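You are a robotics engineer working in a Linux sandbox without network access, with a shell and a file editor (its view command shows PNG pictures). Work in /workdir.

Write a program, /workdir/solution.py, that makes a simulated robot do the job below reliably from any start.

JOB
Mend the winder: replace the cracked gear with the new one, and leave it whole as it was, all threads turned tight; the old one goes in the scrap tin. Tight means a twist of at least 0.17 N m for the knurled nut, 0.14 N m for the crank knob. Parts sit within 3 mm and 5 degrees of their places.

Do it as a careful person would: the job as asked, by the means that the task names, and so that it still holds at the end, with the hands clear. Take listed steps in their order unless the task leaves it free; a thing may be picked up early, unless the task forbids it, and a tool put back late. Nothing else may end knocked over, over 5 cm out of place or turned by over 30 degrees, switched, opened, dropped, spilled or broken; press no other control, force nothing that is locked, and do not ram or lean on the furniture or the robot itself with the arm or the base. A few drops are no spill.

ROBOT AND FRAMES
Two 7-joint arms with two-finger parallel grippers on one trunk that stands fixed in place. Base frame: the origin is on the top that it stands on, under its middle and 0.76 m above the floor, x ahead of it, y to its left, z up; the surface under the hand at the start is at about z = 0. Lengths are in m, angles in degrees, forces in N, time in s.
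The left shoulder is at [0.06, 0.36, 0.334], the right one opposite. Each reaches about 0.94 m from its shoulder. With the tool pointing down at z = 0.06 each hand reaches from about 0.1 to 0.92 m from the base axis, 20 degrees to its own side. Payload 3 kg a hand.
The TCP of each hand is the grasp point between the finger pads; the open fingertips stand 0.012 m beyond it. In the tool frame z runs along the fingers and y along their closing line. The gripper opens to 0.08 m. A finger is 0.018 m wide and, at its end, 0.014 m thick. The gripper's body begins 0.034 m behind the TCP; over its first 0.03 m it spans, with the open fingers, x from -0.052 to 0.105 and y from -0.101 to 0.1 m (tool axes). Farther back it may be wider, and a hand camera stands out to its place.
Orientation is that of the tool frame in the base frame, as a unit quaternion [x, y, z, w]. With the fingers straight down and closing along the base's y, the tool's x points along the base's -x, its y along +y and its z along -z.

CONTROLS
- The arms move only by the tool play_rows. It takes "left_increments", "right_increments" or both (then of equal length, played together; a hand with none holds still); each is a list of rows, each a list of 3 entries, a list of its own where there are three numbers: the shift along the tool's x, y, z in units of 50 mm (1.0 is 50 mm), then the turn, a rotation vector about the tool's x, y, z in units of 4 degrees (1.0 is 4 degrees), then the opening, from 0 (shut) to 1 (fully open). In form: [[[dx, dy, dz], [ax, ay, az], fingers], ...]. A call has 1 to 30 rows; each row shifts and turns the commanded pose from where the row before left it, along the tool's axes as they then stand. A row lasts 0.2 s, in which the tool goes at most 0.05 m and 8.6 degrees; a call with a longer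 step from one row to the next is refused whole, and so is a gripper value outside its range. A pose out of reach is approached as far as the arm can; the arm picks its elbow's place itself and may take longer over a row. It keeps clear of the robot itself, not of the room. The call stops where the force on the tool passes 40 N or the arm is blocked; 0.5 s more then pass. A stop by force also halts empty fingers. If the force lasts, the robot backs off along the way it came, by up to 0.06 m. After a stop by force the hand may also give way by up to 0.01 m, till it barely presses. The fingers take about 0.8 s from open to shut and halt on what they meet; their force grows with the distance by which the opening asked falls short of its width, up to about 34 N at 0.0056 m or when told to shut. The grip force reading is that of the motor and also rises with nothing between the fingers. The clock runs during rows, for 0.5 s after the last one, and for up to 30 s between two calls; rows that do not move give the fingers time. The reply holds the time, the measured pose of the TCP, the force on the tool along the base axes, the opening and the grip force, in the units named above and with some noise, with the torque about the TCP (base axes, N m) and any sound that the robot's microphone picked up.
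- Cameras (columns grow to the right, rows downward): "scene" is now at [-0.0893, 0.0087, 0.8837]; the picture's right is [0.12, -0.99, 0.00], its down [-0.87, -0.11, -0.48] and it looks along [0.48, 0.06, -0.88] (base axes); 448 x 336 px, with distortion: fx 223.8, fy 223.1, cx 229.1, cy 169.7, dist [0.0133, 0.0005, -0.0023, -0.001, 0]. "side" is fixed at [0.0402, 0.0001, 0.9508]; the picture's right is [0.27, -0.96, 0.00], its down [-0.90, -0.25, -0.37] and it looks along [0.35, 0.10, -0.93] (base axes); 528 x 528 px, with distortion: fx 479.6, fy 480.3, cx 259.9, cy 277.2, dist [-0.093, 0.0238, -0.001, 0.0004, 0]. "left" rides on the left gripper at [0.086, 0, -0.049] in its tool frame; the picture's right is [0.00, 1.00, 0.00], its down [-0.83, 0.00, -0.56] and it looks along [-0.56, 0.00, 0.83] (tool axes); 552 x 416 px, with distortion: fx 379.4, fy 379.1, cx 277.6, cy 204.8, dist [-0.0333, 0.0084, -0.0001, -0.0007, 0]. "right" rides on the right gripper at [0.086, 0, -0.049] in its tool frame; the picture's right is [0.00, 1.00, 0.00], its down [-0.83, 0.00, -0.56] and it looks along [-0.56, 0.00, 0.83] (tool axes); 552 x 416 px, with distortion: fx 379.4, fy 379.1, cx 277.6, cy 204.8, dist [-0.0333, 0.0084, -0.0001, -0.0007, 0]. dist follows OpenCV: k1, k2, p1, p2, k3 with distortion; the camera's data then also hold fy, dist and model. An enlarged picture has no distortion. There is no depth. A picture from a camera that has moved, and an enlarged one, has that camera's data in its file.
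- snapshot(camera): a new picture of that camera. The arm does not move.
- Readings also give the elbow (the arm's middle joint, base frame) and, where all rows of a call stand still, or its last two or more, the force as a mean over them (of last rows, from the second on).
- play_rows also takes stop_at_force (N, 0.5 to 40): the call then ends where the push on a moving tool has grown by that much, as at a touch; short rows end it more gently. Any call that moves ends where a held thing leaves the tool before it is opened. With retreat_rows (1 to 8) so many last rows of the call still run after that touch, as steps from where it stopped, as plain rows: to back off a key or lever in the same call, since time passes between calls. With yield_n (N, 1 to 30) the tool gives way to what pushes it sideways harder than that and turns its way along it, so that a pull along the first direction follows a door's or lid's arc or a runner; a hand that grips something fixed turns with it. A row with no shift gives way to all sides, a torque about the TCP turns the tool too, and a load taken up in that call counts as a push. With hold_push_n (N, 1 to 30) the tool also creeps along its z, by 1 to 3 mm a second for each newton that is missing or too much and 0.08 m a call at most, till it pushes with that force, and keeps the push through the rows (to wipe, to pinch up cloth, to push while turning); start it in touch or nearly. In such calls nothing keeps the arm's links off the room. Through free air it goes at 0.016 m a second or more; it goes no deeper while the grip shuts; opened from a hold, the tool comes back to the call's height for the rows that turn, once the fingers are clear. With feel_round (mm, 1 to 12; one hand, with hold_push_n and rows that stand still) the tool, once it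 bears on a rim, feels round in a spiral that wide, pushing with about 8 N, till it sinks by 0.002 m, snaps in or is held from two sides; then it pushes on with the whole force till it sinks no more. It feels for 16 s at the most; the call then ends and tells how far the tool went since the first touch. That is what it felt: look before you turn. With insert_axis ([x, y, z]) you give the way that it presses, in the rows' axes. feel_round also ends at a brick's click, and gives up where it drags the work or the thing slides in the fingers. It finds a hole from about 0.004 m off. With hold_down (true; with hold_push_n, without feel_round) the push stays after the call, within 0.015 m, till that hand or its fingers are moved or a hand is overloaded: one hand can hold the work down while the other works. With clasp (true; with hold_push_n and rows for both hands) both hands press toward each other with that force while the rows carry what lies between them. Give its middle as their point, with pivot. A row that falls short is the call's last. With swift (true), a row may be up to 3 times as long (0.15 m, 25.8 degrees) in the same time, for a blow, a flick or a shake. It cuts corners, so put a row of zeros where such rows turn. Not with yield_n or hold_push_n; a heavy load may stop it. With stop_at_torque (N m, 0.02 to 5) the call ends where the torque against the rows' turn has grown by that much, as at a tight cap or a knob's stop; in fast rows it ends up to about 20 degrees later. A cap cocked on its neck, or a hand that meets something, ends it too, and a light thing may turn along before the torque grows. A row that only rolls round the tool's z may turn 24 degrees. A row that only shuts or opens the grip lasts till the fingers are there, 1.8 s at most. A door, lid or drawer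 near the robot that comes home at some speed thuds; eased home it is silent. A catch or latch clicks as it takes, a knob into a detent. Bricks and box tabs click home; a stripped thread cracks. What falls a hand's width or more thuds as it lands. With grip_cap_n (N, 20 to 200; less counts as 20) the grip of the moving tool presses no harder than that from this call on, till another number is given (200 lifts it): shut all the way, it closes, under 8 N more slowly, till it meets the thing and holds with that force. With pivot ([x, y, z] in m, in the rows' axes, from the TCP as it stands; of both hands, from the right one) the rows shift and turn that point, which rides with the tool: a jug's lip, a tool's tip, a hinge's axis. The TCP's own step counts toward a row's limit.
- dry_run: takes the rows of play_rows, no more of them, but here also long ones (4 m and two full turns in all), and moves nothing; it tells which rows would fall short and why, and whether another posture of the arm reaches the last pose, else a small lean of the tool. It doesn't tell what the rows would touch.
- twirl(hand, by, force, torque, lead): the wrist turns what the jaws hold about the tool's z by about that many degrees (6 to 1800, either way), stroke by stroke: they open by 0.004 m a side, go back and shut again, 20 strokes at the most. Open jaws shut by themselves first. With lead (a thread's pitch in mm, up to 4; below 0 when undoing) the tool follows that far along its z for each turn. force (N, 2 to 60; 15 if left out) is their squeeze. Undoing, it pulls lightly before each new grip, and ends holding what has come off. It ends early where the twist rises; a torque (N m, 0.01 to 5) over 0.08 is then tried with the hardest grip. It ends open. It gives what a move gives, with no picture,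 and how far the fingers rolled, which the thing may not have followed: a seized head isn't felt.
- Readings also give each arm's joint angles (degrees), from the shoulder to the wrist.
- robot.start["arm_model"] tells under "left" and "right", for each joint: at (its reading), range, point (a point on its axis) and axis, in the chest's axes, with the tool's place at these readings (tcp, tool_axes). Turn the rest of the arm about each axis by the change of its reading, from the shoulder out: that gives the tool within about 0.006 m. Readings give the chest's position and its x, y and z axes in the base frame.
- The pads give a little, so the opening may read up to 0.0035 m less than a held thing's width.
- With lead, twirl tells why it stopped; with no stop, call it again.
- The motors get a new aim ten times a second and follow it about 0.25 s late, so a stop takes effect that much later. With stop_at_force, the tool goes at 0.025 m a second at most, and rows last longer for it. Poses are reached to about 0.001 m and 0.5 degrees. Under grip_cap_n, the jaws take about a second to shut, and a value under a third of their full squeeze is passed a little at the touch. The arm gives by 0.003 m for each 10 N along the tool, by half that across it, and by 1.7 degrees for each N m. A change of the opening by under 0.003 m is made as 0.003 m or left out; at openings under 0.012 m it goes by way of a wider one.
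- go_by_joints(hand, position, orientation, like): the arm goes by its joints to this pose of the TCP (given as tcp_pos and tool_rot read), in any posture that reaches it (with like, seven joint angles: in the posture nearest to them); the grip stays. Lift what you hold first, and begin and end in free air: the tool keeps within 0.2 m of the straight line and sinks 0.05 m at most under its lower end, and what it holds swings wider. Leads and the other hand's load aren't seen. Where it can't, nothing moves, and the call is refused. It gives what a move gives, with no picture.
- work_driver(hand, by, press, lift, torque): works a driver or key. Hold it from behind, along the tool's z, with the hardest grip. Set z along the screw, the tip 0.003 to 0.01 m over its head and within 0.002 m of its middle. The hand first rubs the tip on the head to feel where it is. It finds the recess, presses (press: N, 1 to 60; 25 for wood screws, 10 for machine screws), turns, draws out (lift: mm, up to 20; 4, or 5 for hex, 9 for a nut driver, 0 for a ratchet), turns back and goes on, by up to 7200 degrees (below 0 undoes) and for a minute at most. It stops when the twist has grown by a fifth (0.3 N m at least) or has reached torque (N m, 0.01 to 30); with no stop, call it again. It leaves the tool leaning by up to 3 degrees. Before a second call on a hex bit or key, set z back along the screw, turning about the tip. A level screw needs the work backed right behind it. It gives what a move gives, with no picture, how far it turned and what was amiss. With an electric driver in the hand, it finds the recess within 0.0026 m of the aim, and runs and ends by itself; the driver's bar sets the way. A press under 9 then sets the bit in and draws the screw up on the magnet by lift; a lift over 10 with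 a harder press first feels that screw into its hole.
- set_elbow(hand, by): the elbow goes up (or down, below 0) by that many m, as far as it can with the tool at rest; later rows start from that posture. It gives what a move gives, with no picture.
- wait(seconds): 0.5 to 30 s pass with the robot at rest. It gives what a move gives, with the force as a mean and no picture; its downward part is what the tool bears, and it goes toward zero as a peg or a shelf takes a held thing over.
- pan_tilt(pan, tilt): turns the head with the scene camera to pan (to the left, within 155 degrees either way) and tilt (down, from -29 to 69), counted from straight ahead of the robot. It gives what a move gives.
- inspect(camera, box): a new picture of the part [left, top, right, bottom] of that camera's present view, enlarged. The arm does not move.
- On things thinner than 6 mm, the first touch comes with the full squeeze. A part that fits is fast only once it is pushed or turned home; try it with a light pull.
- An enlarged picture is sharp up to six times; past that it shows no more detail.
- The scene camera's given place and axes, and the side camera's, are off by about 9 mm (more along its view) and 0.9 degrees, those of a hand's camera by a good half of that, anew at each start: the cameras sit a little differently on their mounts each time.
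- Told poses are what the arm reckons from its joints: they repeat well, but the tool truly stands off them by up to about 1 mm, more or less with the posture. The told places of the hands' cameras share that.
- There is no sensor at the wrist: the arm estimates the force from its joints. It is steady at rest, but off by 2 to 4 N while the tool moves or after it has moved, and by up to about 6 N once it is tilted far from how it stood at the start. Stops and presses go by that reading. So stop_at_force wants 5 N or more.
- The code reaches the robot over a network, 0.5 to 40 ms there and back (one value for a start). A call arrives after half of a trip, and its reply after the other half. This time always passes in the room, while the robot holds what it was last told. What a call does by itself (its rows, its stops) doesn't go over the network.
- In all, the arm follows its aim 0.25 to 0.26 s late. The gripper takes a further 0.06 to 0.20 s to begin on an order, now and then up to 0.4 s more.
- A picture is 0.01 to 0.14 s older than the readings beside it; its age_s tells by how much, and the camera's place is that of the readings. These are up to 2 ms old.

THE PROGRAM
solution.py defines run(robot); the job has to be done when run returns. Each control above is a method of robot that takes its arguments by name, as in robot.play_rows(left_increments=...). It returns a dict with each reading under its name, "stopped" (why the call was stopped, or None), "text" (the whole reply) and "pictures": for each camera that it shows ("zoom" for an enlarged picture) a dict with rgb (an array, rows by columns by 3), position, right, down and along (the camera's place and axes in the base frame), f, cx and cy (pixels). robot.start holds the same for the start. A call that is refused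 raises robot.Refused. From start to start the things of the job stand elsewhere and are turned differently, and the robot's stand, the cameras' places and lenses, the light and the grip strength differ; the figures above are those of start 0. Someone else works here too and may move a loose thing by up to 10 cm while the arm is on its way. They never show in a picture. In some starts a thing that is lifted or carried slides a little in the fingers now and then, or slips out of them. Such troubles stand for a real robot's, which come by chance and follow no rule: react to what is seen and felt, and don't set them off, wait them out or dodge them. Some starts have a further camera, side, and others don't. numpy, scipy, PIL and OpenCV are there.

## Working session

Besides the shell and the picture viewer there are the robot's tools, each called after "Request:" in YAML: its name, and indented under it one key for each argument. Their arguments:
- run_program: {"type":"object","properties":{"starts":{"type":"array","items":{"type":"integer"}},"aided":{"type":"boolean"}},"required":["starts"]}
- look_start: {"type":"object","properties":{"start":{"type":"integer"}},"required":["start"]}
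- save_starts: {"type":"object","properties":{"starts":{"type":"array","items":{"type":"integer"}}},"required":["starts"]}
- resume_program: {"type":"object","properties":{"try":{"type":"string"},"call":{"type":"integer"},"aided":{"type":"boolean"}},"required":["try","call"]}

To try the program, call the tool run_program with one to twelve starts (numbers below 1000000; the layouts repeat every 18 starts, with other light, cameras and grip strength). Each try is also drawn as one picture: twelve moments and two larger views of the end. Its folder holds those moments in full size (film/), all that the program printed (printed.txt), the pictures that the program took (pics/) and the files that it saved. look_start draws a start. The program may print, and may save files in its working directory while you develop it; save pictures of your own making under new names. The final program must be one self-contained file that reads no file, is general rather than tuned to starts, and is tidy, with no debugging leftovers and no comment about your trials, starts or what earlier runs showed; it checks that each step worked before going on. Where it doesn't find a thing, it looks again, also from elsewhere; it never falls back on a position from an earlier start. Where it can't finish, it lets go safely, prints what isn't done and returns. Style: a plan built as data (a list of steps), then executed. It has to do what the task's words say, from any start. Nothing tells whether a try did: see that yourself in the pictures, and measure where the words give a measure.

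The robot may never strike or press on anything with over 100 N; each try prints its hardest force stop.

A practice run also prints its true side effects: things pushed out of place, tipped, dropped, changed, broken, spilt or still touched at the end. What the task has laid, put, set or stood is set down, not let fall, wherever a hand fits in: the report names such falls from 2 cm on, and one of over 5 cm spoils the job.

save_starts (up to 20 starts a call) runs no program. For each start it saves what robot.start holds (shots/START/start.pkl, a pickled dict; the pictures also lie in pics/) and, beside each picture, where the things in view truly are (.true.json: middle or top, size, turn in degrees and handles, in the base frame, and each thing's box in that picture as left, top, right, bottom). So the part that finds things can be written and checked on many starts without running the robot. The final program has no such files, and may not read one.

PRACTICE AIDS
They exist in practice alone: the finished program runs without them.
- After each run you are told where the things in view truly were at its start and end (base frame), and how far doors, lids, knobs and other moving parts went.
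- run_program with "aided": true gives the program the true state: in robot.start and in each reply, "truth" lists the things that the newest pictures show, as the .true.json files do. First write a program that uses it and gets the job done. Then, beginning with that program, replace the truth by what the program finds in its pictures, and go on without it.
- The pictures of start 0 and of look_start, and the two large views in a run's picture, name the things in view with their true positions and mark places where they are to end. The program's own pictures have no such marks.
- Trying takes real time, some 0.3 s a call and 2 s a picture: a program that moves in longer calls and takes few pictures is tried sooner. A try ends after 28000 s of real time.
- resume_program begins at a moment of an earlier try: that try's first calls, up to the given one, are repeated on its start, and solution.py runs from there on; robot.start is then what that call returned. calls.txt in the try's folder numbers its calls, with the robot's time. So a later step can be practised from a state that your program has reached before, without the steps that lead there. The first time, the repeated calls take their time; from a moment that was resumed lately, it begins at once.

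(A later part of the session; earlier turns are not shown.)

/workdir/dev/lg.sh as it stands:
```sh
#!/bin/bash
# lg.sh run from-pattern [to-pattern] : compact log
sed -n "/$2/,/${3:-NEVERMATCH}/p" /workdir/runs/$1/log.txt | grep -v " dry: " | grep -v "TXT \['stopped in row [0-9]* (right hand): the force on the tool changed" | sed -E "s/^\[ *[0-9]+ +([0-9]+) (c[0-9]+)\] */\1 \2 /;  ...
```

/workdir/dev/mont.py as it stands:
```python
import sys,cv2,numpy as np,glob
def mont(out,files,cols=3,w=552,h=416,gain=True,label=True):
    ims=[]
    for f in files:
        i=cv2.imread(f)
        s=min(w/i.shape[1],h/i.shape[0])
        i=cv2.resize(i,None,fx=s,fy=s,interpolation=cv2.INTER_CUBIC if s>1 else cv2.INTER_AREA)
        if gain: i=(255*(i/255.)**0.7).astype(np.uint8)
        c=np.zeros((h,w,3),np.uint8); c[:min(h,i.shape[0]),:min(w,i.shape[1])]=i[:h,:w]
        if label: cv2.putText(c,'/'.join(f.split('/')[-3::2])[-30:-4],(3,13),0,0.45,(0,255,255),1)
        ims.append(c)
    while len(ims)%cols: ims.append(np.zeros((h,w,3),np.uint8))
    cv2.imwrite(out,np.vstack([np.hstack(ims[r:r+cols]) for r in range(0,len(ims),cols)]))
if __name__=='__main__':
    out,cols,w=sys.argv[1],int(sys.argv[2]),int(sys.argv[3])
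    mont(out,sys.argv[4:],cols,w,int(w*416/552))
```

Request:
run_program:
  starts: [69,66,64,61,71,60]
  aided: true

```text
start 69: the program ran to its end; ended at 1709 s after 752 calls; force stops 1, the hardest at 40 N; side effects: none; picture: runs/037_start69/film.png
truly, at the start (base frame, m): large gear middle [0.355, 0.03, 0.047], turned -90.0 degrees; new gear middle [0.295, -0.17, 0.018], turned -90.0 degrees; bridge plate middle [0.355, 0.08, 0.051], turned -90.0 degrees; crank middle [0.355, 0.005, 0.081], turned -90.0 degrees; winding cone middle [0.355, 0.144, 0.105], turned -90.0 degrees; knurled nut middle [0.355, 0.212, 0.062], turned -90.0 degrees; knurled nut middle [0.355, -0.052, 0.062], turned -90.0 degrees; crank knob middle [0.355, 0.03, 0.08], turned -90.0 degrees; cracked gear middle [0.355, 0.101, 0.034], turned -90.0 degrees; scrap tin top [0.445, -0.195, 0.012], turned -90.0 degrees; bottle cap middle [0.659, 0.455, 0.185], turned -78.0 degrees; adapter cord middle [0.829, -0.271, 0.23]; scrap tin middle [0.445, -0.195, 0.019], turned -90.0 degrees; wide cable plug middle [0.777, -0.258, 0.124], turned -90.0 degrees; string loop middle [0.848, -0.117, 0.439]; adapter switch middle [0.821, -0.252, 0.16], slid to -0.0 (shut 0.0, open 0.002)
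truly, at the end (base frame, m): large gear middle [0.355, 0.03, 0.047], turned -90.0 degrees; small gear middle [0.355, 0.144, 0.047], turned -90.0 degrees; new gear middle [0.295, -0.17, 0.018], turned -90.0 degrees; bridge plate middle [0.355, 0.08, 0.051], turned -90.0 degrees; crank middle [0.355, 0.005, 0.081], turned -90.0 degrees; winding cone middle [0.49, 0.188, 0.037], turned 90.0 degrees; knurled nut middle [0.355, 0.212, 0.062], turned -90.0 degrees; knurled nut middle [0.355, -0.052, 0.062], turned -90.0 degrees; crank knob middle [0.355, 0.03, 0.08], turned -90.0 degrees; cracked gear middle [0.355, 0.101, 0.034], turned -90.0 degrees; scrap tin top [0.445, -0.195, 0.012], turned -90.0 degrees; bottle cap middle [0.659, 0.455, 0.185], turned -78.0 degrees; winder base middle [0.355, 0.08, 0.068], turned -90.0 degrees; work board middle [0.375, 0.08, 0.004], turned -90.0 degrees; winder leaflet middle [0.653, -0.015, 0.133], turned -90.0 degrees; crumpled tissue middle [0.618, 0.371, 0.008], its own corners [[0.61, 0.395, 0.0], [0.6, 0.359, 0.0], [0.625, 0.351, 0.0], [0.641, 0.387, 0.0]], 56% lying open
truly, parts that move: adapter switch slides from 0 (shut) to 2 (open) mm: -0 at the start, -0 to -0 on the way, -0 at the end
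take off cone: dropped on purpose
take off cone: the fingers did not shut on the cone
take off cone: the fingers did not shut on the cone
take off cone: the fingers did not shut on the cone
take off cone: the arm fell short
take off cone: the arm fell short
take off cone: the arm fell short
take off cone: stopped in row 1 (right hand): the force on the tool passed its limit at 40 N (the readings are from after the stop); the commanded pose is now the measured one
take off cone: the cone does not stand up
take off cone: the arm fell short
not done: take off cone, put on cone, flip test, withdraw

start 66: the program ran to its end; ended at 1911 s after 1043 calls; force stops 0; side effects: none; picture: runs/037_start66/film.png
truly, at the start (base frame, m): large gear middle [0.355, 0.03, 0.047], turned -90.0 degrees; new gear middle [0.295, -0.17, 0.018], turned -90.0 degrees; bridge plate middle [0.355, 0.08, 0.051], turned -90.0 degrees; crank middle [0.355, 0.005, 0.081], turned -90.0 degrees; winding cone middle [0.355, 0.144, 0.105], turned -90.0 degrees; knurled nut middle [0.355, 0.212, 0.062], turned -90.0 degrees; knurled nut middle [0.355, -0.052, 0.062], turned -90.0 degrees; crank knob middle [0.355, 0.03, 0.08], turned -90.0 degrees; cracked gear middle [0.355, 0.101, 0.034], turned -90.0 degrees; scrap tin top [0.445, -0.195, 0.012], turned -90.0 degrees; adapter cord middle [0.829, -0.271, 0.23]; bottle cap middle [0.659, 0.455, 0.185], turned -78.0 degrees; wide cable plug middle [0.777, -0.258, 0.124], turned -90.0 degrees; adapter switch middle [0.821, -0.252, 0.16], slid to -0.0 (shut 0.0, open 0.002); phone charger middle [0.81, -0.254, 0.126], turned -90.0 degrees; butterfly ornament middle [0.845, 0.303, 0.295], turned -90.0 degrees
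truly, at the end (base frame, m): large gear middle [0.355, 0.03, 0.047], turned -90.0 degrees; new gear middle [0.295, -0.17, 0.018], turned -90.0 degrees; bridge plate middle [0.355, 0.08, 0.051], turned -90.0 degrees; crank middle [0.355, 0.005, 0.081], turned -90.0 degrees; winding cone middle [0.355, 0.145, 0.105], turned 80.0 degrees; knurled nut middle [0.355, 0.212, 0.062], turned -90.0 degrees; knurled nut middle [0.355, -0.052, 0.062], turned -90.0 degrees; crank knob middle [0.355, 0.03, 0.08], turned -90.0 degrees; cracked gear middle [0.354, 0.101, 0.034], turned -88.0 degrees; scrap tin top [0.445, -0.195, 0.012], turned -90.0 degrees; scrap tin middle [0.445, -0.195, 0.019], turned -90.0 degrees; winder base middle [0.355, 0.08, 0.068], turned -90.0 degrees; work board middle [0.375, 0.08, 0.004], turned -90.0 degrees; wrist strap middle [0.276, -0.33, 0.002]; winder leaflet middle [0.658, 0.027, 0.133], turned -90.0 degrees; power bank middle [0.361, -0.415, 0.012], turned -101.0 degrees
truly, parts that move: adapter switch slides from 0 (shut) to 2 (open) mm: -0 at the start, -0 to -0 on the way, -0 at the end
take off cone: dropped on purpose
put on cone: dropped on purpose
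put on cone: the cone does not stand up
put on cone: the cone does not stand up
put on cone: the arm fell short
put on cone: the arm fell short
the winder is mended

start 64: the program ran to its end; ended at 2880 s after 5537 calls; force stops 0; side effects: none; picture: runs/037_start64/film.png
truly, at the start (base frame, m): large gear middle [0.355, 0.13, 0.047], turned -90.0 degrees; new gear middle [0.295, -0.07, 0.018], turned -90.0 degrees; bridge plate middle [0.355, 0.18, 0.051], turned -90.0 degrees; crank middle [0.355, 0.105, 0.081], turned -90.0 degrees; winding cone middle [0.355, 0.244, 0.105], turned -90.0 degrees; knurled nut middle [0.355, 0.312, 0.062], turned -90.0 degrees; knurled nut middle [0.355, 0.048, 0.062], turned -90.0 degrees; crank knob middle [0.355, 0.13, 0.08], turned -90.0 degrees; cracked gear middle [0.355, 0.201, 0.034], turned -90.0 degrees; scrap tin top [0.445, -0.095, 0.012], turned -90.0 degrees; bottle cap middle [0.659, 0.555, 0.185], turned -78.0 degrees; clip jaw middle [0.838, 0.113, 0.346], turned to 1.9 degrees (shut -18.0, open 28.0); butterfly ornament middle [0.845, 0.403, 0.295], turned -90.0 degrees; aerial cable end middle [0.831, 0.217, 0.363]; winder leaflet middle [0.666, 0.127, 0.133], turned -90.0 degrees; adapter cord middle [0.829, -0.171, 0.23]
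truly, at the end (base frame, m): large gear middle [0.355, 0.13, 0.047], turned -90.0 degrees; small gear middle [0.355, 0.245, 0.047], turned -88.0 degrees; new gear middle [0.295, -0.07, 0.018], turned -90.0 degrees; bridge plate middle [0.355, 0.18, 0.051], turned -90.0 degrees; crank middle [0.355, 0.105, 0.081], turned -90.0 degrees; winding cone middle [0.528, 0.303, 0.034], turned 107.0 degrees; knurled nut middle [0.355, 0.312, 0.062], turned -90.0 degrees; knurled nut middle [0.355, 0.048, 0.062], turned -90.0 degrees; crank knob middle [0.355, 0.13, 0.08], turned -90.0 degrees; cracked gear middle [0.355, 0.201, 0.034], turned -90.0 degrees; scrap tin top [0.445, -0.095, 0.012], turned -90.0 degrees; winder leaflet middle [0.667, 0.127, 0.133], turned -91.0 degrees; work board middle [0.375, 0.18, 0.004], turned -90.0 degrees; winder base middle [0.355, 0.18, 0.068], turned -90.0 degrees; crumpled tissue middle [0.618, 0.471, 0.008], its own corners [[0.61, 0.495, 0.0], [0.6, 0.459, 0.0], [0.625, 0.451, 0.0], [0.641, 0.487, 0.0]], 56% lying open; bottle cap middle [0.659, 0.555, 0.185], turned -78.0 degrees
truly, parts that move: clip jaw turns from -18 (shut) to 28 (open) degrees: 1.9 at the start, 1.9 to 1.9 on the way, 1.9 at the end; bead loop turns from -35 (shut) to 35 (open) degrees: 0 at the start, 0 to 0 on the way, 0 at the end
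take off cone: dropped on purpose
take off cone: the cone is not to be seen where it should be
take off cone: the cone is not to be seen where it should be
take off cone: the cone is not to be seen where it should be
take off cone: the hand cannot reach the top of the cone
take off cone: the hand cannot reach the top of the cone
take off cone: the hand cannot reach the top of the cone
take off cone: the fingers did not shut on the cone
put on cone: dropped on purpose
put on cone: the arm fell short
put on cone: the cone did not come up freely
put on cone: stopped in row 6 (right hand): the held thing left the tool; the commanded pose is now the measured one
put on cone: stopped in row 10 (right hand): the held thing left the tool; the commanded pose is now the measured one
put on cone: the arm fell short
put on cone: the hand cannot get at the cone
put on cone: the hand cannot get at the cone
put on cone: the hand cannot get at the cone
put on cone: the hand cannot reach the top of the cone
not done: put on cone, flip test, withdraw

start 61: the program ran to its end; ended at 2128 s after 1092 calls; force stops 0; side effects: none; picture: runs/037_start61/film.png
truly, at the start (base frame, m): large gear middle [0.305, 0.08, 0.047], turned -90.0 degrees; new gear middle [0.168, -0.124, 0.018], turned 7.0 degrees; bridge plate middle [0.305, 0.13, 0.051], turned -90.0 degrees; crank middle [0.305, 0.055, 0.081], turned -90.0 degrees; winding cone middle [0.305, 0.194, 0.105], turned -90.0 degrees; knurled nut middle [0.305, 0.262, 0.062], turned -90.0 degrees; knurled nut middle [0.305, -0.002, 0.062], turned -90.0 degrees; crank knob middle [0.305, 0.08, 0.08], turned -90.0 degrees; cracked gear middle [0.305, 0.151, 0.034], turned -90.0 degrees; scrap tin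 top [0.395, -0.145, 0.012], turned -90.0 degrees; adapter plug middle [0.777, -0.225, 0.279], turned -90.0 degrees; adapter cord middle [0.779, -0.221, 0.23]; string loop middle [0.798, -0.067, 0.439]; adapter switch middle [0.771, -0.202, 0.16], slid to -0.0 (shut 0.0, open 0.002); wide cable plug middle [0.727, -0.208, 0.124], turned -90.0 degrees; butterfly ornament middle [0.795, 0.353, 0.295], turned -90.0 degrees
truly, at the end (base frame, m): large gear middle [0.305, 0.08, 0.047], turned -90.0 degrees; small gear middle [0.305, 0.194, 0.047], turned -96.0 degrees; new gear middle [0.168, -0.124, 0.018], turned 7.0 degrees; bridge plate middle [0.305, 0.13, 0.051], turned -90.0 degrees; crank middle [0.305, 0.055, 0.081], turned -90.0 degrees; winding cone middle [0.441, 0.262, 0.037], turned 56.0 degrees; knurled nut middle [0.305, 0.262, 0.062], turned -90.0 degrees; knurled nut middle [0.305, -0.002, 0.062], turned -90.0 degrees; crank knob middle [0.305, 0.08, 0.08], turned -90.0 degrees; cracked gear middle [0.305, 0.151, 0.034], turned -90.0 degrees; scrap tin top [0.395, -0.145, 0.012], turned -90.0 degrees; bottle cap middle [0.609, 0.505, 0.185], turned -78.0 degrees; winder leaflet middle [0.615, 0.1, 0.133], turned -89.0 degrees; winder base middle [0.305, 0.13, 0.068], turned -90.0 degrees; work board middle [0.325, 0.13, 0.004], turned -90.0 degrees; crumpled tissue middle [0.568, 0.421, 0.008], its own corners [[0.56, 0.445, 0.0], [0.55, 0.409, 0.0], [0.575, 0.401, 0.0], [0.591, 0.437, 0.0]], 56% lying open
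truly, parts that move: adapter switch slides from 0 (shut) to 2 (open) mm: -0 at the start, -0 to -0 on the way, -0 at the end
take off cone: dropped on purpose
take off cone: the fingers did not shut on the cone
take off cone: the fingers met something on their way to the cone
take off cone: the fingers did not shut on the cone
take off cone: the fingers did not shut on the cone
put on cone: dropped on purpose
put on cone: the arm fell short
put on cone: the arm fell short
put on cone: the arm fell short
put on cone: the arm fell short
put on cone: the arm fell short
put on cone: the hand cannot get at the cone
put on cone: the arm fell short
put on cone: the arm fell short
put on cone: the arm fell short
not done: put on cone, flip test, withdraw

start 71: the program ran to its end; ended at 1060 s after 418 calls; force stops 0; side effects: none; picture: runs/037_start71/film.png
truly, at the start (base frame, m): large gear middle [0.355, -0.02, 0.047], turned -90.0 degrees; new gear middle [0.295, -0.22, 0.018], turned -90.0 degrees; bridge plate middle [0.355, 0.03, 0.051], turned -90.0 degrees; crank middle [0.355, -0.045, 0.081], turned -90.0 degrees; winding cone middle [0.355, 0.094, 0.105], turned -90.0 degrees; knurled nut middle [0.355, 0.162, 0.062], turned -90.0 degrees; knurled nut middle [0.355, -0.102, 0.062], turned -90.0 degrees; crank knob middle [0.355, -0.02, 0.08], turned -90.0 degrees; cracked gear middle [0.355, 0.051, 0.034], turned -90.0 degrees; scrap tin top [0.445, -0.245, 0.012], turned -90.0 degrees; adapter plug middle [0.827, -0.325, 0.279], turned -90.0 degrees; aerial cable end middle [0.831, 0.067, 0.363]; adapter cord middle [0.829, -0.321, 0.23]; butterfly ornament middle [0.845, 0.253, 0.295], turned -90.0 degrees; bottle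 cap middle [0.659, 0.405, 0.185], turned -78.0 degrees; insulated flask middle [0.628, -0.453, 0.061], turned -98.0 degrees
truly, at the end (base frame, m): large gear middle [0.355, -0.02, 0.047], turned -90.0 degrees; small gear middle [0.355, 0.094, 0.047], turned -90.0 degrees; new gear middle [0.295, -0.22, 0.018], turned -90.0 degrees; bridge plate middle [0.355, 0.03, 0.051], turned -90.0 degrees; crank middle [0.355, -0.045, 0.081], turned -90.0 degrees; winding cone middle [0.524, 0.144, 0.034], turned -83.0 degrees; knurled nut middle [0.355, 0.162, 0.062], turned -90.0 degrees; knurled nut middle [0.355, -0.102, 0.062], turned -90.0 degrees; crank knob middle [0.355, -0.02, 0.08], turned -90.0 degrees; cracked gear middle [0.355, 0.051, 0.034], turned -90.0 degrees; scrap tin top [0.445, -0.245, 0.012], turned -90.0 degrees; winder leaflet middle [0.664, -0.014, 0.133], turned -90.0 degrees; bottle cap middle [0.659, 0.405, 0.185], turned -78.0 degrees; crumpled tissue middle [0.618, 0.321, 0.008], its own corners [[0.61, 0.345, 0.0], [0.6, 0.309, 0.0], [0.625, 0.301, 0.0], [0.641, 0.337, 0.0]], 56% lying open; winder base middle [0.355, 0.03, 0.068], turned -90.0 degrees; work board middle [0.375, 0.03, 0.004], turned -90.0 degrees
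truly, parts that move: adapter switch slides from 0 (shut) to 2 (open) mm: -0 at the start, -0 to -0 on the way, -0 at the end
take off cone: dropped on purpose
take off cone: the hand cannot get at the cone
take off cone: the hand cannot get at the cone
take off cone: the hand cannot get at the cone
take off cone: the hand cannot get at the cone
take off cone: the hand cannot get at the cone
take off cone: the hand cannot get at the cone
take off cone: the arm fell short
take off cone: the arm fell short
take off cone: the hand cannot get at the cone
not done: take off cone, put on cone, flip test, withdraw

start 60: the program ran to its end; ended at 1935 s after 3800 calls; force stops 0; side effects: none; picture: runs/037_start60/film.png
truly, at the start (base frame, m): large gear middle [0.355, 0.13, 0.047], turned -90.0 degrees; new gear middle [0.295, -0.07, 0.018], turned -90.0 degrees; bridge plate middle [0.355, 0.18, 0.051], turned -90.0 degrees; crank middle [0.355, 0.105, 0.081], turned -90.0 degrees; winding cone middle [0.355, 0.244, 0.105], turned -90.0 degrees; knurled nut middle [0.355, 0.312, 0.062], turned -90.0 degrees; knurled nut middle [0.355, 0.048, 0.062], turned -90.0 degrees; crank knob middle [0.355, 0.13, 0.08], turned -90.0 degrees; cracked gear middle [0.355, 0.201, 0.034], turned -90.0 degrees; scrap tin top [0.445, -0.095, 0.012], turned -90.0 degrees; bottle cap middle [0.659, 0.555, 0.185], turned -78.0 degrees; string loop middle [0.848, -0.018, 0.439]; adapter cord middle [0.829, -0.171, 0.23]; scrap tin middle [0.445, -0.095, 0.019], turned -90.0 degrees; wide cable plug middle [0.777, -0.158, 0.124], turned -90.0 degrees; adapter switch middle [0.821, -0.152, 0.16], slid to -0.0 (shut 0.0, open 0.002)
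truly, at the end (base frame, m): large gear middle [0.355, 0.13, 0.047], turned -90.0 degrees; small gear middle [0.354, 0.244, 0.047], turned -89.0 degrees; new gear middle [0.295, -0.07, 0.018], turned -90.0 degrees; bridge plate middle [0.355, 0.18, 0.051], turned -90.0 degrees; crank middle [0.355, 0.105, 0.081], turned -90.0 degrees; winding cone middle [0.519, 0.315, 0.034], turned -10.0 degrees; knurled nut middle [0.355, 0.312, 0.062], turned -90.0 degrees; knurled nut middle [0.355, 0.048, 0.062], turned -90.0 degrees; crank knob middle [0.355, 0.13, 0.08], turned -90.0 degrees; cracked gear middle [0.355, 0.201, 0.034], turned -90.0 degrees; scrap tin top [0.445, -0.095, 0.012], turned -90.0 degrees; winder leaflet middle [0.655, 0.147, 0.133], turned -90.0 degrees; bottle cap middle [0.659, 0.555, 0.185], turned -78.0 degrees; crumpled tissue middle [0.618, 0.471, 0.008], its own corners [[0.61, 0.495, 0.0], [0.6, 0.459, 0.0], [0.626, 0.451, 0.0], [0.641, 0.487, 0.0]], 56% lying open; winder base middle [0.355, 0.18, 0.068], turned -90.0 degrees; work board middle [0.375, 0.18, 0.004], turned -90.0 degrees
truly, parts that move: adapter switch slides from 0 (shut) to 2 (open) mm: -0 at the start, -0 to -0 on the way, -0 at the end
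take off cone: dropped on purpose
take off cone: the fingers did not shut on the cone
take off cone: the hand cannot get at the cone
take off cone: the fingers did not shut on the cone
take off cone: the fingers did not shut on the cone
put on cone: dropped on purpose
put on cone: the cone does not stand up
put on cone: the cone does not stand up
put on cone: the hand cannot reach the top of the cone
put on cone: the hand cannot reach the top of the cone
put on cone: the hand cannot reach the top of the cone
put on cone: the hand cannot reach the top of the cone
put on cone: the hand cannot reach the top of the cone
put on cone: the hand cannot reach the top of the cone
put on cone: the hand cannot reach the top of the cone
not done: put on cone, flip test, withdraw
```

```bash
cd /workdir; cat > dev/cs.sh <<'E'
#!/bin/bash
# cs.sh run [from-line] [count]: story of a recovery
W=400 /workdir/dev/lg.sh $1 "DROPPED" | grep "_out[0-9]_\|PRINT\|WAY\|sf25\|cap200\|DROPPED\|UNTWIST\|REFUSED\| sf6 \|_hand_" | sed -E "s/^[0-9]+ //; s/ e \[[^]]*\] F \[([^]]*)\] Mz [-0-9.]+ op ([0-9.]+).*/ op \2/; s/ mid \[[^]]*\]//; s/(\[\([0-9]+, [0-9.]+\))[^]]*\]/\1]/; s/ shift \[[^]]*\] turn \[[^]]*\]//; s/ \[[-0-9.]+, [-0-9.]+\]$//; s/play [0-9]+ //; s/\.[0-9]([] ])/\1/g" | cut -c1-150 | tail -n +${2:-1} | head -${3:-30}
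E
chmod +x dev/cs.sh; dev/cs.sh 037_start69 1 46; echo; dev/cs.sh 037_start71 1 22
```

```text
c52 DROPPED cone row 8 of 25 at [420. 169 217 9 -0]
c52 PRINT take off cone: dropped on purpose
c62 016_out2_cone OK [(68, 0.56)] [504 156 39] y-175 l68 U TRUE [0.516, 0.157, 0.034] y-92 t111
c71 cap200 at [457 156. 58. 0 0] op 0.0
c71 PRINT take off cone: the fingers did not shut on the cone
c81 018_out2_cone OK [(68, 0.64)] [504 156 39] y179 l68 U TRUE [0.516, 0.157, 0.034] y-92 t111
c90 cap200 at [441. 155 65 0 -0] op 0.0
c90 PRINT take off cone: the fingers did not shut on the cone
c100 020_out2_cone OK [(68, 0.64)] [504 156 39] y-180 l68 U TRUE [0.516, 0.157, 0.034] y-92 t111
c109 cap200 at [426 155 70 0 12] op 0.0
c109 PRINT take off cone: the fingers did not shut on the cone
c119 022_out2_cone OK [(68, 0.64)] [504. 156 39] y-180 l68 U TRUE [0.516, 0.157, 0.034] y-92 t111
c120 WAY OUT cone [20. 0. 0.]
c125 sf6 at [438 155 85 0. 0] op 0.0012
c126 sf25 at [458 155 82 0. 0] op 0.0012
c136 023_out2_cone OK [(111, 0.89)] [473 156 51] y172 l111 U TRUE [0.516, 0.157, 0.034] y-92 t111
c145 cap200 at [519 157 33 1 11] op 0.0378
c146 025_hand_cone sup 0.82 TRUE [0.516, 0.157, 0.034] y-92 t111
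c152 026_hand_cone sup 0.79 TRUE [0.526, 0.202, 0.086] y-67 t72
c153 sf6 at [530 203 56 20 -27] op 0.0378
c163 027_out2_cone OK [(113, 0.79)] [488 187 51] y-158 l113 U TRUE [0.529, 0.203, 0.033] y-73 t113
c164 WAY OUT cone [-40. 0. 0.]
c169 sf6 at [550 210 53. 15 -0] op 0.0018
c170 sf25 at [513 212. 58. 14 -0] op 0.0018
c171 PRINT take off cone: the arm fell short
c175 UNTWIST [64. 42. -16. 81. 12. 59. 30.] -> [43. -22. -1. 137. -0. 66. -17.] [374 -69 360 59 -0]
c184 028_out2_cone NOT SEEN [(17, 0.21)] [503 229 -4] y-1 l17 U TRUE [0.489, 0.202, 0.037] y-75 t107
c196 030_out2_cone OK [(107, 0.87)] [447. 187 51] y-158 l107 U TRUE [0.489, 0.202, 0.037] y-75 t107
c204 cap200 at [511 208 30 17 11] op 0.0357
c205 032_hand_cone sup 0.94 TRUE [0.489, 0.201, 0.037] y-75 t107
c211 033_hand_cone sup 0.94 TRUE [0.525, 0.21, 0.087] y-67 t68
c212 sf6 at [547 217 66 19 -28.] op 0.0357
c222 034_out2_cone OK [(113, 0.79)] [503 197 51] y-150 l113 U TRUE [0.54, 0.219, 0.033] y-65 t113
c223 WAY OUT cone [-40. 0. 0.]
c227 sf6 at [543 220 62 29 -0.] op 0.0024
c228 sf25 at [504 221 65 29 -0] op 0.0024
c238 035_out2_cone OK [(108, 0.7)] [463 195. 51] y-157 l108 U TRUE [0.504, 0.212, 0.037] y-64 t108
c246 cap200 at [526 221 28 22 0] op 0.036
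c247 037_hand_cone sup 0.00 TRUE [0.504, 0.212, 0.037] y-65 t108
c253 038_hand_cone sup 0.52 TRUE [0.52, 0.211, 0.083] y-72 t80
c254 sf6 at [538 217 68 20 -27] op 0.036
c264 039_out2_cone OK [(113, 0.74)] [497 201 52.] y-150 l113 U TRUE [0.534, 0.223, 0.034] y-56 t113
c272 WAY OUT cone [-40. 0. 0.]
c277 sf6 at [554 234. 57 -15 -0] op 0.0021
c278 sf25 at [517. 235 62 -15 -0] op 0.0018
c279 PRINT take off cone: the arm fell short

c58 DROPPED cone row 8 of 25 at [421 118 216 9 0]
c58 PRINT take off cone: dropped on purpose
c68 016_out2_cone NOT SEEN [(66, 0.51)] [509 109 38] y-158 l66 U TRUE [0.522, 0.111, 0.034] y-91 t113
c80 018_out2_cone OK [(113, 0.67)] [479 108 51] y179 l113 U TRUE [0.522, 0.111, 0.034] y-91 t113
c95 PRINT take off cone: the hand cannot get at the cone
c99 UNTWIST [30. 36. 16. 92. -2. 62. 42.] -> [38. -28. -1. 142. -0. 66. -22.] [375 -120 360 59 -0]
c108 022_out2_cone OK [(112, 0.67)] [479 108 51] y179 l113 U TRUE [0.522, 0.111, 0.034] y-91 t113
c123 PRINT take off cone: the hand cannot get at the cone
c127 UNTWIST [53. 36. -12. 91. 16. 64. 32.] -> [38. -28. -1. 142. -1. 67. -22.] [375 -120 360 59 0]
c136 026_out2_cone OK [(113, 0.74)] [479 108. 51] y179 l113 U TRUE [0.522, 0.111, 0.034] y-91 t113
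c151 PRINT take off cone: the hand cannot get at the cone
c155 UNTWIST [54. 36. -12. 92. 17. 64. 31.] -> [39. -28. -2. 142. -1. 66. -22.] [375 -120. 359 60 -0]
c164 030_out2_cone OK [(113, 0.7)] [480 108 51] y179 l113 U TRUE [0.522, 0.111, 0.034] y-91 t113
c179 PRINT take off cone: the hand cannot get at the cone
c183 UNTWIST [54. 36. -13. 91. 17. 64. 31.] -> [39. -28. -1. 142. -0. 67. -22.] [375 -120. 360 60 -0]
c192 034_out2_cone OK [(113, 0.71)] [480. 108. 51] y179 l113 U TRUE [0.522, 0.111, 0.034] y-91 t113
c207 PRINT take off cone: the hand cannot get at the cone
c211 UNTWIST [53. 36. -12. 91. 16. 64. 31.] -> [39. -28. -2. 142. -1. 67. -22.] [376 -120 360. 59 -0.]
c220 038_out2_cone OK [(113, 0.68)] [479 108 51] y179 l113 U TRUE [0.522, 0.111, 0.034] y-91 t113
c229 cap200 at [539 111 25 2 -0] op 0.0367
c230 040_hand_cone sup 0.80 TRUE [0.522, 0.111, 0.033] y-91 t113
c236 041_hand_cone sup 0.82 TRUE [0.505, 0.136, 0.08] y-69 t85
```

```bash
cd /workdir; grep "ROUND" runs/037_start71/log.txt | sed -E 's/ +/ /g' | sed -n 1,9p | cut -c1-120; python3 dev/mont.py v/a.png 3 450 runs/037_start69/016_out0_cone.jpg runs/037_start69/016_out1_cone.jpg runs/037_start69/016_out2_cone.jpg runs/037_start69/027_out0_cone.jpg runs/037_start69/027_out1_cone.jpg runs/037_start69/027_out2_cone.jpg
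```

```text
[ 334 165 c81] ROUND cone [539. 111.4 26.1 3. 0. ] w38.0 left 85 14.4s
[ 336 165 c82] ROUND cone [539. 111.4 26.1 3. 0. ] w38.0 left 85 2.1s
[ 345 193 c87] ROUND cone [544.7 111.2 25.7 2.8 -12. ] w37.0 left 98 1.8s
[ 350 196 c91] ROUND cone [522.8 110.3 34.4 3. 12. ] w39.5 left 73 2.1s
[ 370 199 c95] ROUND cone [544.8 111.1 23.4 2.9 -12. ] w37.5 left 98 15.7s
[ 450 228 c109] ROUND cone [539.1 111. 26.1 2.9 0. ] w38.0 left 85 16.7s
[ 455 228 c110] ROUND cone [539.1 111. 26.1 2.9 0. ] w38.0 left 85 4.8s
[ 474 259 c115] ROUND cone [545.1 111.1 23.4 2.9 -12. ] w37.5 left 97 10.7s
[ 479 265 c119] ROUND cone [522.9 110.3 34.4 3. 12. ] w39.5 left 73 1.5s
```

View /workdir/v/a.png

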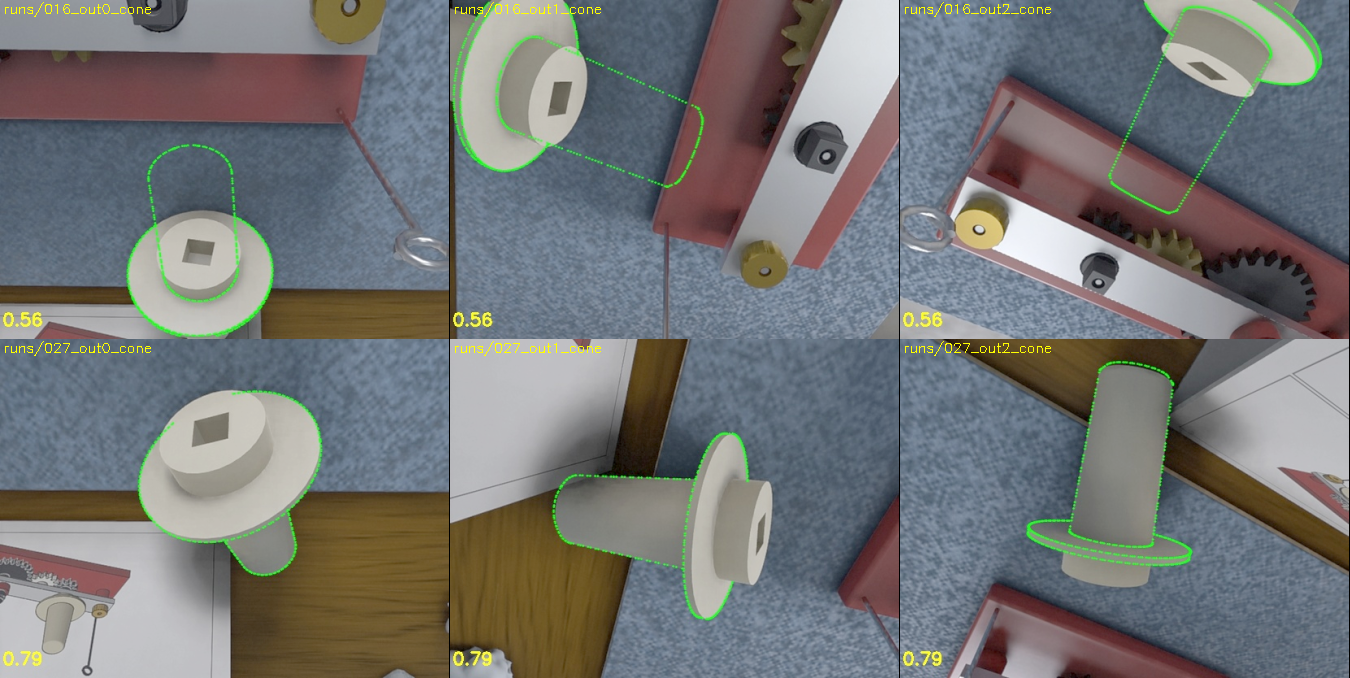

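```bash
cd /workdir; W=250 dev/lg.sh 037_start61 "=== STEP 6" | grep -B2 "PRINT put on cone: the arm fell\|PRINT put on cone: the hand" | grep -v "^--\|PRINT" | sed -E "s/ Mz [-0-9.]+//; s/^[0-9]+ //" | cut -c1-210 | head -14; echo; dev/cs.sh 037_start64 3 60 | grep -v "hand_\|WAY\|UNTW" | cut -c1-125
```

```text
c476 play 16 sf25 at [458.1 194.5 57.9 -0.1 -0.2] e [2.5 1.3 8. 0. -0.2] F [3.5 1.2 11.8] op 0.003 0.0 J [61. 44. -8. 95. 8. 41. 50.]
c477 play 3 at [454.7 193.1 110.1 -0.1 -0.] e [-3.4 -1.5 -7.8 -0. 0.2] F [0.7 -0.3 -0.9] op 0.003 0.0 J [62. 38. -8. 96. 7. 46. 50.]
c588 play 16 sf25 at [456. 248.3 57.9 14.9 -0.1] e [2.2 0.7 7.5 -0.1 -0.2] F [2.9 1.7 11.8] op 0.0023 0.1 J [67. 52. -13. 81. 14. 49. 35.]
c589 play 3 at [453.2 246.5 110.6 14.9 0.] e [-2.8 -1.8 -7.3 0. 0.2] F [-1.2 0.4 -0.6] op 0.0023 0.1 J [68. 46. -14. 83. 12. 53. 36.]
c674 play 16 sf25 at [455.8 248. 58.5 15.1 -0.4] e [1.8 2.1 7.6 0.1 -0.4] F [5.6 1.5 10.9] op 0.003 0.1 J [64. 51. -8. 82. 9. 48. 37.]
c675 play 3 at [453.9 246.3 111.3 15.1 -0.3] e [-1.9 -1.8 -7.2 -0. 0.1] F [0.8 0.7 -0.5] op 0.003 0.1 J [64. 46. -9. 83. 8. 52. 38.]
c773 play 16 sf25 at [457.1 251.8 58.1 14.9 -0.4] e [2. 1.6 8.1 0. -0.3] F [4.7 2.7 12.1] op 0.0016 0.7 J [66. 52. -12. 80. 13. 48. 36.]
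c774 play 3 at [454.1 249.6 109.9 14.9 0.1] e [-3. -2.2 -8.2 -0. 0.4] F [0.3 0.6 -1.2] op 0.0016 0.1 J [67. 47. -13. 81. 11. 53. 36.]
c857 play 16 sf25 at [458.4 253.1 57.7 14.9 -0.4] e [3.1 1.3 7.6 -0.2 -0.6] F [4.8 -1.1 12.1] op 0.0032 0.0 J [66. 53. -11. 79. 12. 49. 36.]
c858 play 3 at [455.5 251.4 110. 14.9 -0.1] e [-2.9 -1.7 -7.7 0. 0.3] F [1.2 2.1 -0.5] op 0.0035 0.0 J [66. 47. -12. 81. 10. 53. 37.]
c942 103_cone OK sup [0.92] [430.6 229.2 51.6] y-165.4 l113.3 d [0.4 -0.3 0.7] y0.0 l0.3 base d [0. 0. 0.] y-0.0 TRUE [0.471, 0.241, 0.034] y-58.0 t113 [-0.036, 0.104]
c942 ROUND cone None
c962 play 16 sf25 at [455.9 248.6 58.4 14.8 -0.2] e [3.2 0.3 7.5 -0.1 -0.1] F [3.7 1.3 8.8] op 0.003 1.0 J [62. 51. -7. 81. 7. 48. 38.]
c963 play 3 at [452.5 247.6 111.1 14.9 0.1] e [-3.4 -1. -7.3 0.1 0.4] F [0.8 1.2 -1.3] op 0.0028 0.1 J [63. 46. -7. 83. 7. 52. 39.]

c62 016_out2_cone NOT SEEN [(25, 0.15)] [334 249. 93] y36 l25 U TRUE [0.353, 0.455, 0.038] y21 t107
c74 018_out2_cone NOT SEEN [(98, 0.36)] [580 97 53] y14 l98 U TRUE [0.353, 0.455, 0.038] y21 t107
c83 019_out2_cone NOT SEEN [(99, 0.38)] [584 263 36] y2 l99 U TRUE [0.353, 0.455, 0.038] y21 t107
c95 021_out2_cone NOT SEEN [(99, 0.4)] [578 -19 57] y1 l99 U TRUE [0.353, 0.455, 0.038] y21 t107
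c104 022_out2_cone NOT SEEN [(99, 0.41)] [578 -16 57] y1 l99 U TRUE [0.353, 0.455, 0.038] y21 t107
c123 024_out2_cone NOT SEEN [(2, 0.15)] [510 -196 -14] y0 l2 U TRUE [0.353, 0.455, 0.038] y21 t107
c132 025_out2_cone NOT SEEN [(124, 0.35)] [531 -51 91] y-4 l124 U TRUE [0.353, 0.455, 0.038] y21 t107
c144 027_out2_cone NOT SEEN [(96, 0.37)] [585 220 41] y3 l96 U TRUE [0.353, 0.455, 0.038] y21 t107
c252 028_out0_cone OK [(84, 0.73)] [588 274 3] y-177 l84 U TRUE [0.353, 0.455, 0.038] y21 t107
c264 PRINT take off cone: the cone is not to be seen where it should be
c274 030_out2_cone NOT SEEN [(92, 0.39)] [588 262 25] y37 l92 U TRUE [0.353, 0.455, 0.038] y21 t107
c286 032_out2_cone NOT SEEN [(126, 0.37)] [563 99 55] y3 l126 U TRUE [0.353, 0.455, 0.038] y21 t107
c295 033_out2_cone NOT SEEN [(98, 0.37)] [584 261 36] y2 l98 U TRUE [0.353, 0.455, 0.038] y21 t107
c314 035_out2_cone NOT SEEN [(126, 0.33)] [563 17 55] y3 l126 U TRUE [0.353, 0.455, 0.038] y21 t107
c323 036_out2_cone NOT SEEN [(99, 0.39)] [578 -16 56] y1 l99 U TRUE [0.353, 0.455, 0.038] y21 t107
c335 038_out2_cone NOT SEEN [(106, 0.15)] [551 -235 32] y-85 l106 U TRUE [0.353, 0.455, 0.038] y21 t107
c344 039_out2_cone NOT SEEN [(106, 0.29)] [450 -144 51] y-77 l106 U TRUE [0.353, 0.455, 0.038] y21 t107
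c356 041_out2_cone NOT SEEN [(94, 0.36)] [587. 225 30] y23 l95 U TRUE [0.353, 0.455, 0.038] y21 t107
c464 042_out0_cone OK [(84, 0.74)] [589 282. 7] y-178 l84 U TRUE [0.353, 0.455, 0.038] y21 t107
c490 PRINT take off cone: the cone is not to be seen where it should be
c500 044_out2_cone NOT SEEN [(92, 0.38)] [587 258 35] y38 l92 U TRUE [0.353, 0.455, 0.038] y21 t107
c512 046_out2_cone NOT SEEN [(99, 0.36)] [580 113 49] y3 l99 U TRUE [0.353, 0.455, 0.038] y21 t107
c521 047_out2_cone NOT SEEN [(99, 0.38)] [584 263 37.] y2 l99 U TRUE [0.353, 0.455, 0.038] y21 t107
c540 049_out2_cone NOT SEEN [(99, 0.41)] [578 -16 57] y1 l99 U TRUE [0.353, 0.455, 0.038] y21 t107
c549 050_out2_cone NOT SEEN [(99, 0.4)] [579 2 53] y1 l99 U TRUE [0.353, 0.455, 0.038] y21 t107
c561 052_out2_cone NOT SEEN [(32, 0.14)] [537 -197 12] y179 l32 U TRUE [0.353, 0.455, 0.038] y21 t107
c570 053_out2_cone NOT SEEN [(99, 0.39)] [582 -33 33] y3 l99 U TRUE [0.353, 0.455, 0.038] y21 t107
c582 055_out2_cone NOT SEEN [(96, 0.39)] [584 225 48] y3 l96 U TRUE [0.353, 0.455, 0.038] y21 t107
c690 056_out0_cone OK [(84, 0.73)] [588 279 2] y-177 l84 U TRUE [0.353, 0.455, 0.038] y21 t107
c702 PRINT take off cone: the cone is not to be seen where it should be
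c712 058_out2_cone NOT SEEN [(92, 0.4)] [588 261 25] y37 l92 U TRUE [0.353, 0.455, 0.038] y21 t107
c724 060_out2_cone NOT SEEN [(124, 0.27)] [564 104 44] y3 l124 U TRUE [0.353, 0.455, 0.038] y21 t107
c733 061_out2_cone NOT SEEN [(98, 0.37)] [584 263 36] y2 l98 U TRUE [0.353, 0.455, 0.038] y21 t107
c752 063_out2_cone NOT SEEN [(99, 0.39)] [578 -16 55] y1 l99 U TRUE [0.353, 0.455, 0.038] y21 t107
c761 064_out2_cone NOT SEEN [(99, 0.38)] [579 -19 52] y1 l99 U TRUE [0.353, 0.455, 0.038] y21 t107
c773 066_out2_cone NOT SEEN [(32, 0.16)] [535 -197 9] y180 l32 U TRUE [0.353, 0.455, 0.038] y21 t107
c782 067_out2_cone NOT SEEN [(106, 0.28)] [451 -144 50] y-77 l106 U TRUE [0.353, 0.455, 0.038] y21 t107
c808 069_out2_cone NOT SEEN [(125, 0.32)] [531 28 83] y-3 l125 U TRUE [0.353, 0.455, 0.038] y21 t107
c916 070_out0_cone NOT SEEN [(90, 0.35)] [551 129 4] y31 l91 U TRUE [0.353, 0.455, 0.038] y21 t107
c928 072_out2_cone NOT SEEN [(103, 0.19)] [472 -276 36] y161 l103 U TRUE [0.353, 0.455, 0.038] y21 t107
c937 073_out2_cone NOT SEEN [(111, 0.17)] [274 -275 34] y-76 l111 U TRUE [0.353, 0.455, 0.038] y21 t107
c1056 075_out0_cone OK [(107, 0.97)] [352 499 51] y91 l107 U TRUE [0.353, 0.455, 0.038] y21 t107
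c2281 PRINT take off cone: the hand cannot reach the top of the cone
c2400 076_out0_cone OK [(107, 0.96)] [352 499 51] y91 l107 U TRUE [0.353, 0.455, 0.038] y21 t107
c3388 PRINT take off cone: the hand cannot reach the top of the cone
c3507 077_out0_cone OK [(107, 0.97)] [352 499 51] y91 l107 U TRUE [0.353, 0.455, 0.038] y21 t107
c4488 PRINT take off cone: the hand cannot reach the top of the cone
c4607 078_out0_cone OK [(107, 0.97)] [353 499 51] y91 l107 U TRUE [0.353, 0.455, 0.038] y21 t107
c4699 cap200 at [351 429 35 240 12] op 0.0347
c4699 PRINT take off cone: the fingers did not shut on the cone
c4815 080_out0_cone OK [(107, 0.97)] [386 497. 51] y85 l107 U TRUE [0.366, 0.458, 0.038] y10 t107
c4865 cap200 at [364 454 36 243. 24.] op 0.0378
```

```bash
cd /workdir && ls && wc -l src/* && ls dev && ls runs | tail -20 && cat dev/build.sh
```

```text
dev
pics
runs
shots
solution.py
src
start0
v
  266 src/10_geometry.py
  127 src/20_shapes.py
  338 src/30_vision.py
  131 src/40_arm.py
   93 src/50_bench.py
  598 src/60_hand.py
  379 src/70_steps.py
 1932 total
build.sh
cs.sh
dims.py
drop.py
e1.py
e10.py
e11.py
e12.py
e2.py
e3.py
e4.py
e5.py
e6.py
e7.py
e8.py
e9.py
ed.py
fk.py
geo.py
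hooks.py
lg.sh
lib0.py
lib1.py
mkstate.py
mo_stat.py
mont.py
mount0.npy
mount8.npy
off.py
r1.py
r10.py
r11.py
r12.py
r13.py
r14.py
r2.py
r3.py
r4.py
r5.py
r6.py
r7.py
r8.py
r9.py
sl.sh
sol_032.py
src_v0
src_v1
src_v2
src_v3
src_v4
src_v5
st
sup.py
t1.py
t2.py
t3.py
t4.py
t5.py
t6.py
t7.py
t8.py
t9.py
vis.py
x1.py
x2.py
034_start103
035_start103
036_start60
036_start61
036_start62
036_start63
036_start64
036_start65
036_start66
036_start67
036_start68
036_start69
036_start70
036_start71
037_start60
037_start61
037_start64
037_start66
037_start69
037_start71
#!/bin/bash
# build.sh [stop-step] [resume-state] [extra.py]  (no args: dev build of the whole plan; "final": no hooks)
cd /workdir
cat src/[1-9]*.py > solution.py
if [ "$1" != final ]; then cat dev/hooks.py >> solution.py; echo "STOP=${1:-99}; RESUME='${2:+/workdir/$2}'" >> solution.py; [ -n "$3" ] && cat $3 >> solution.py; fi
python3 -c "import ast;ast.parse(open('solution.py').read())" && wc -l solution.py
```

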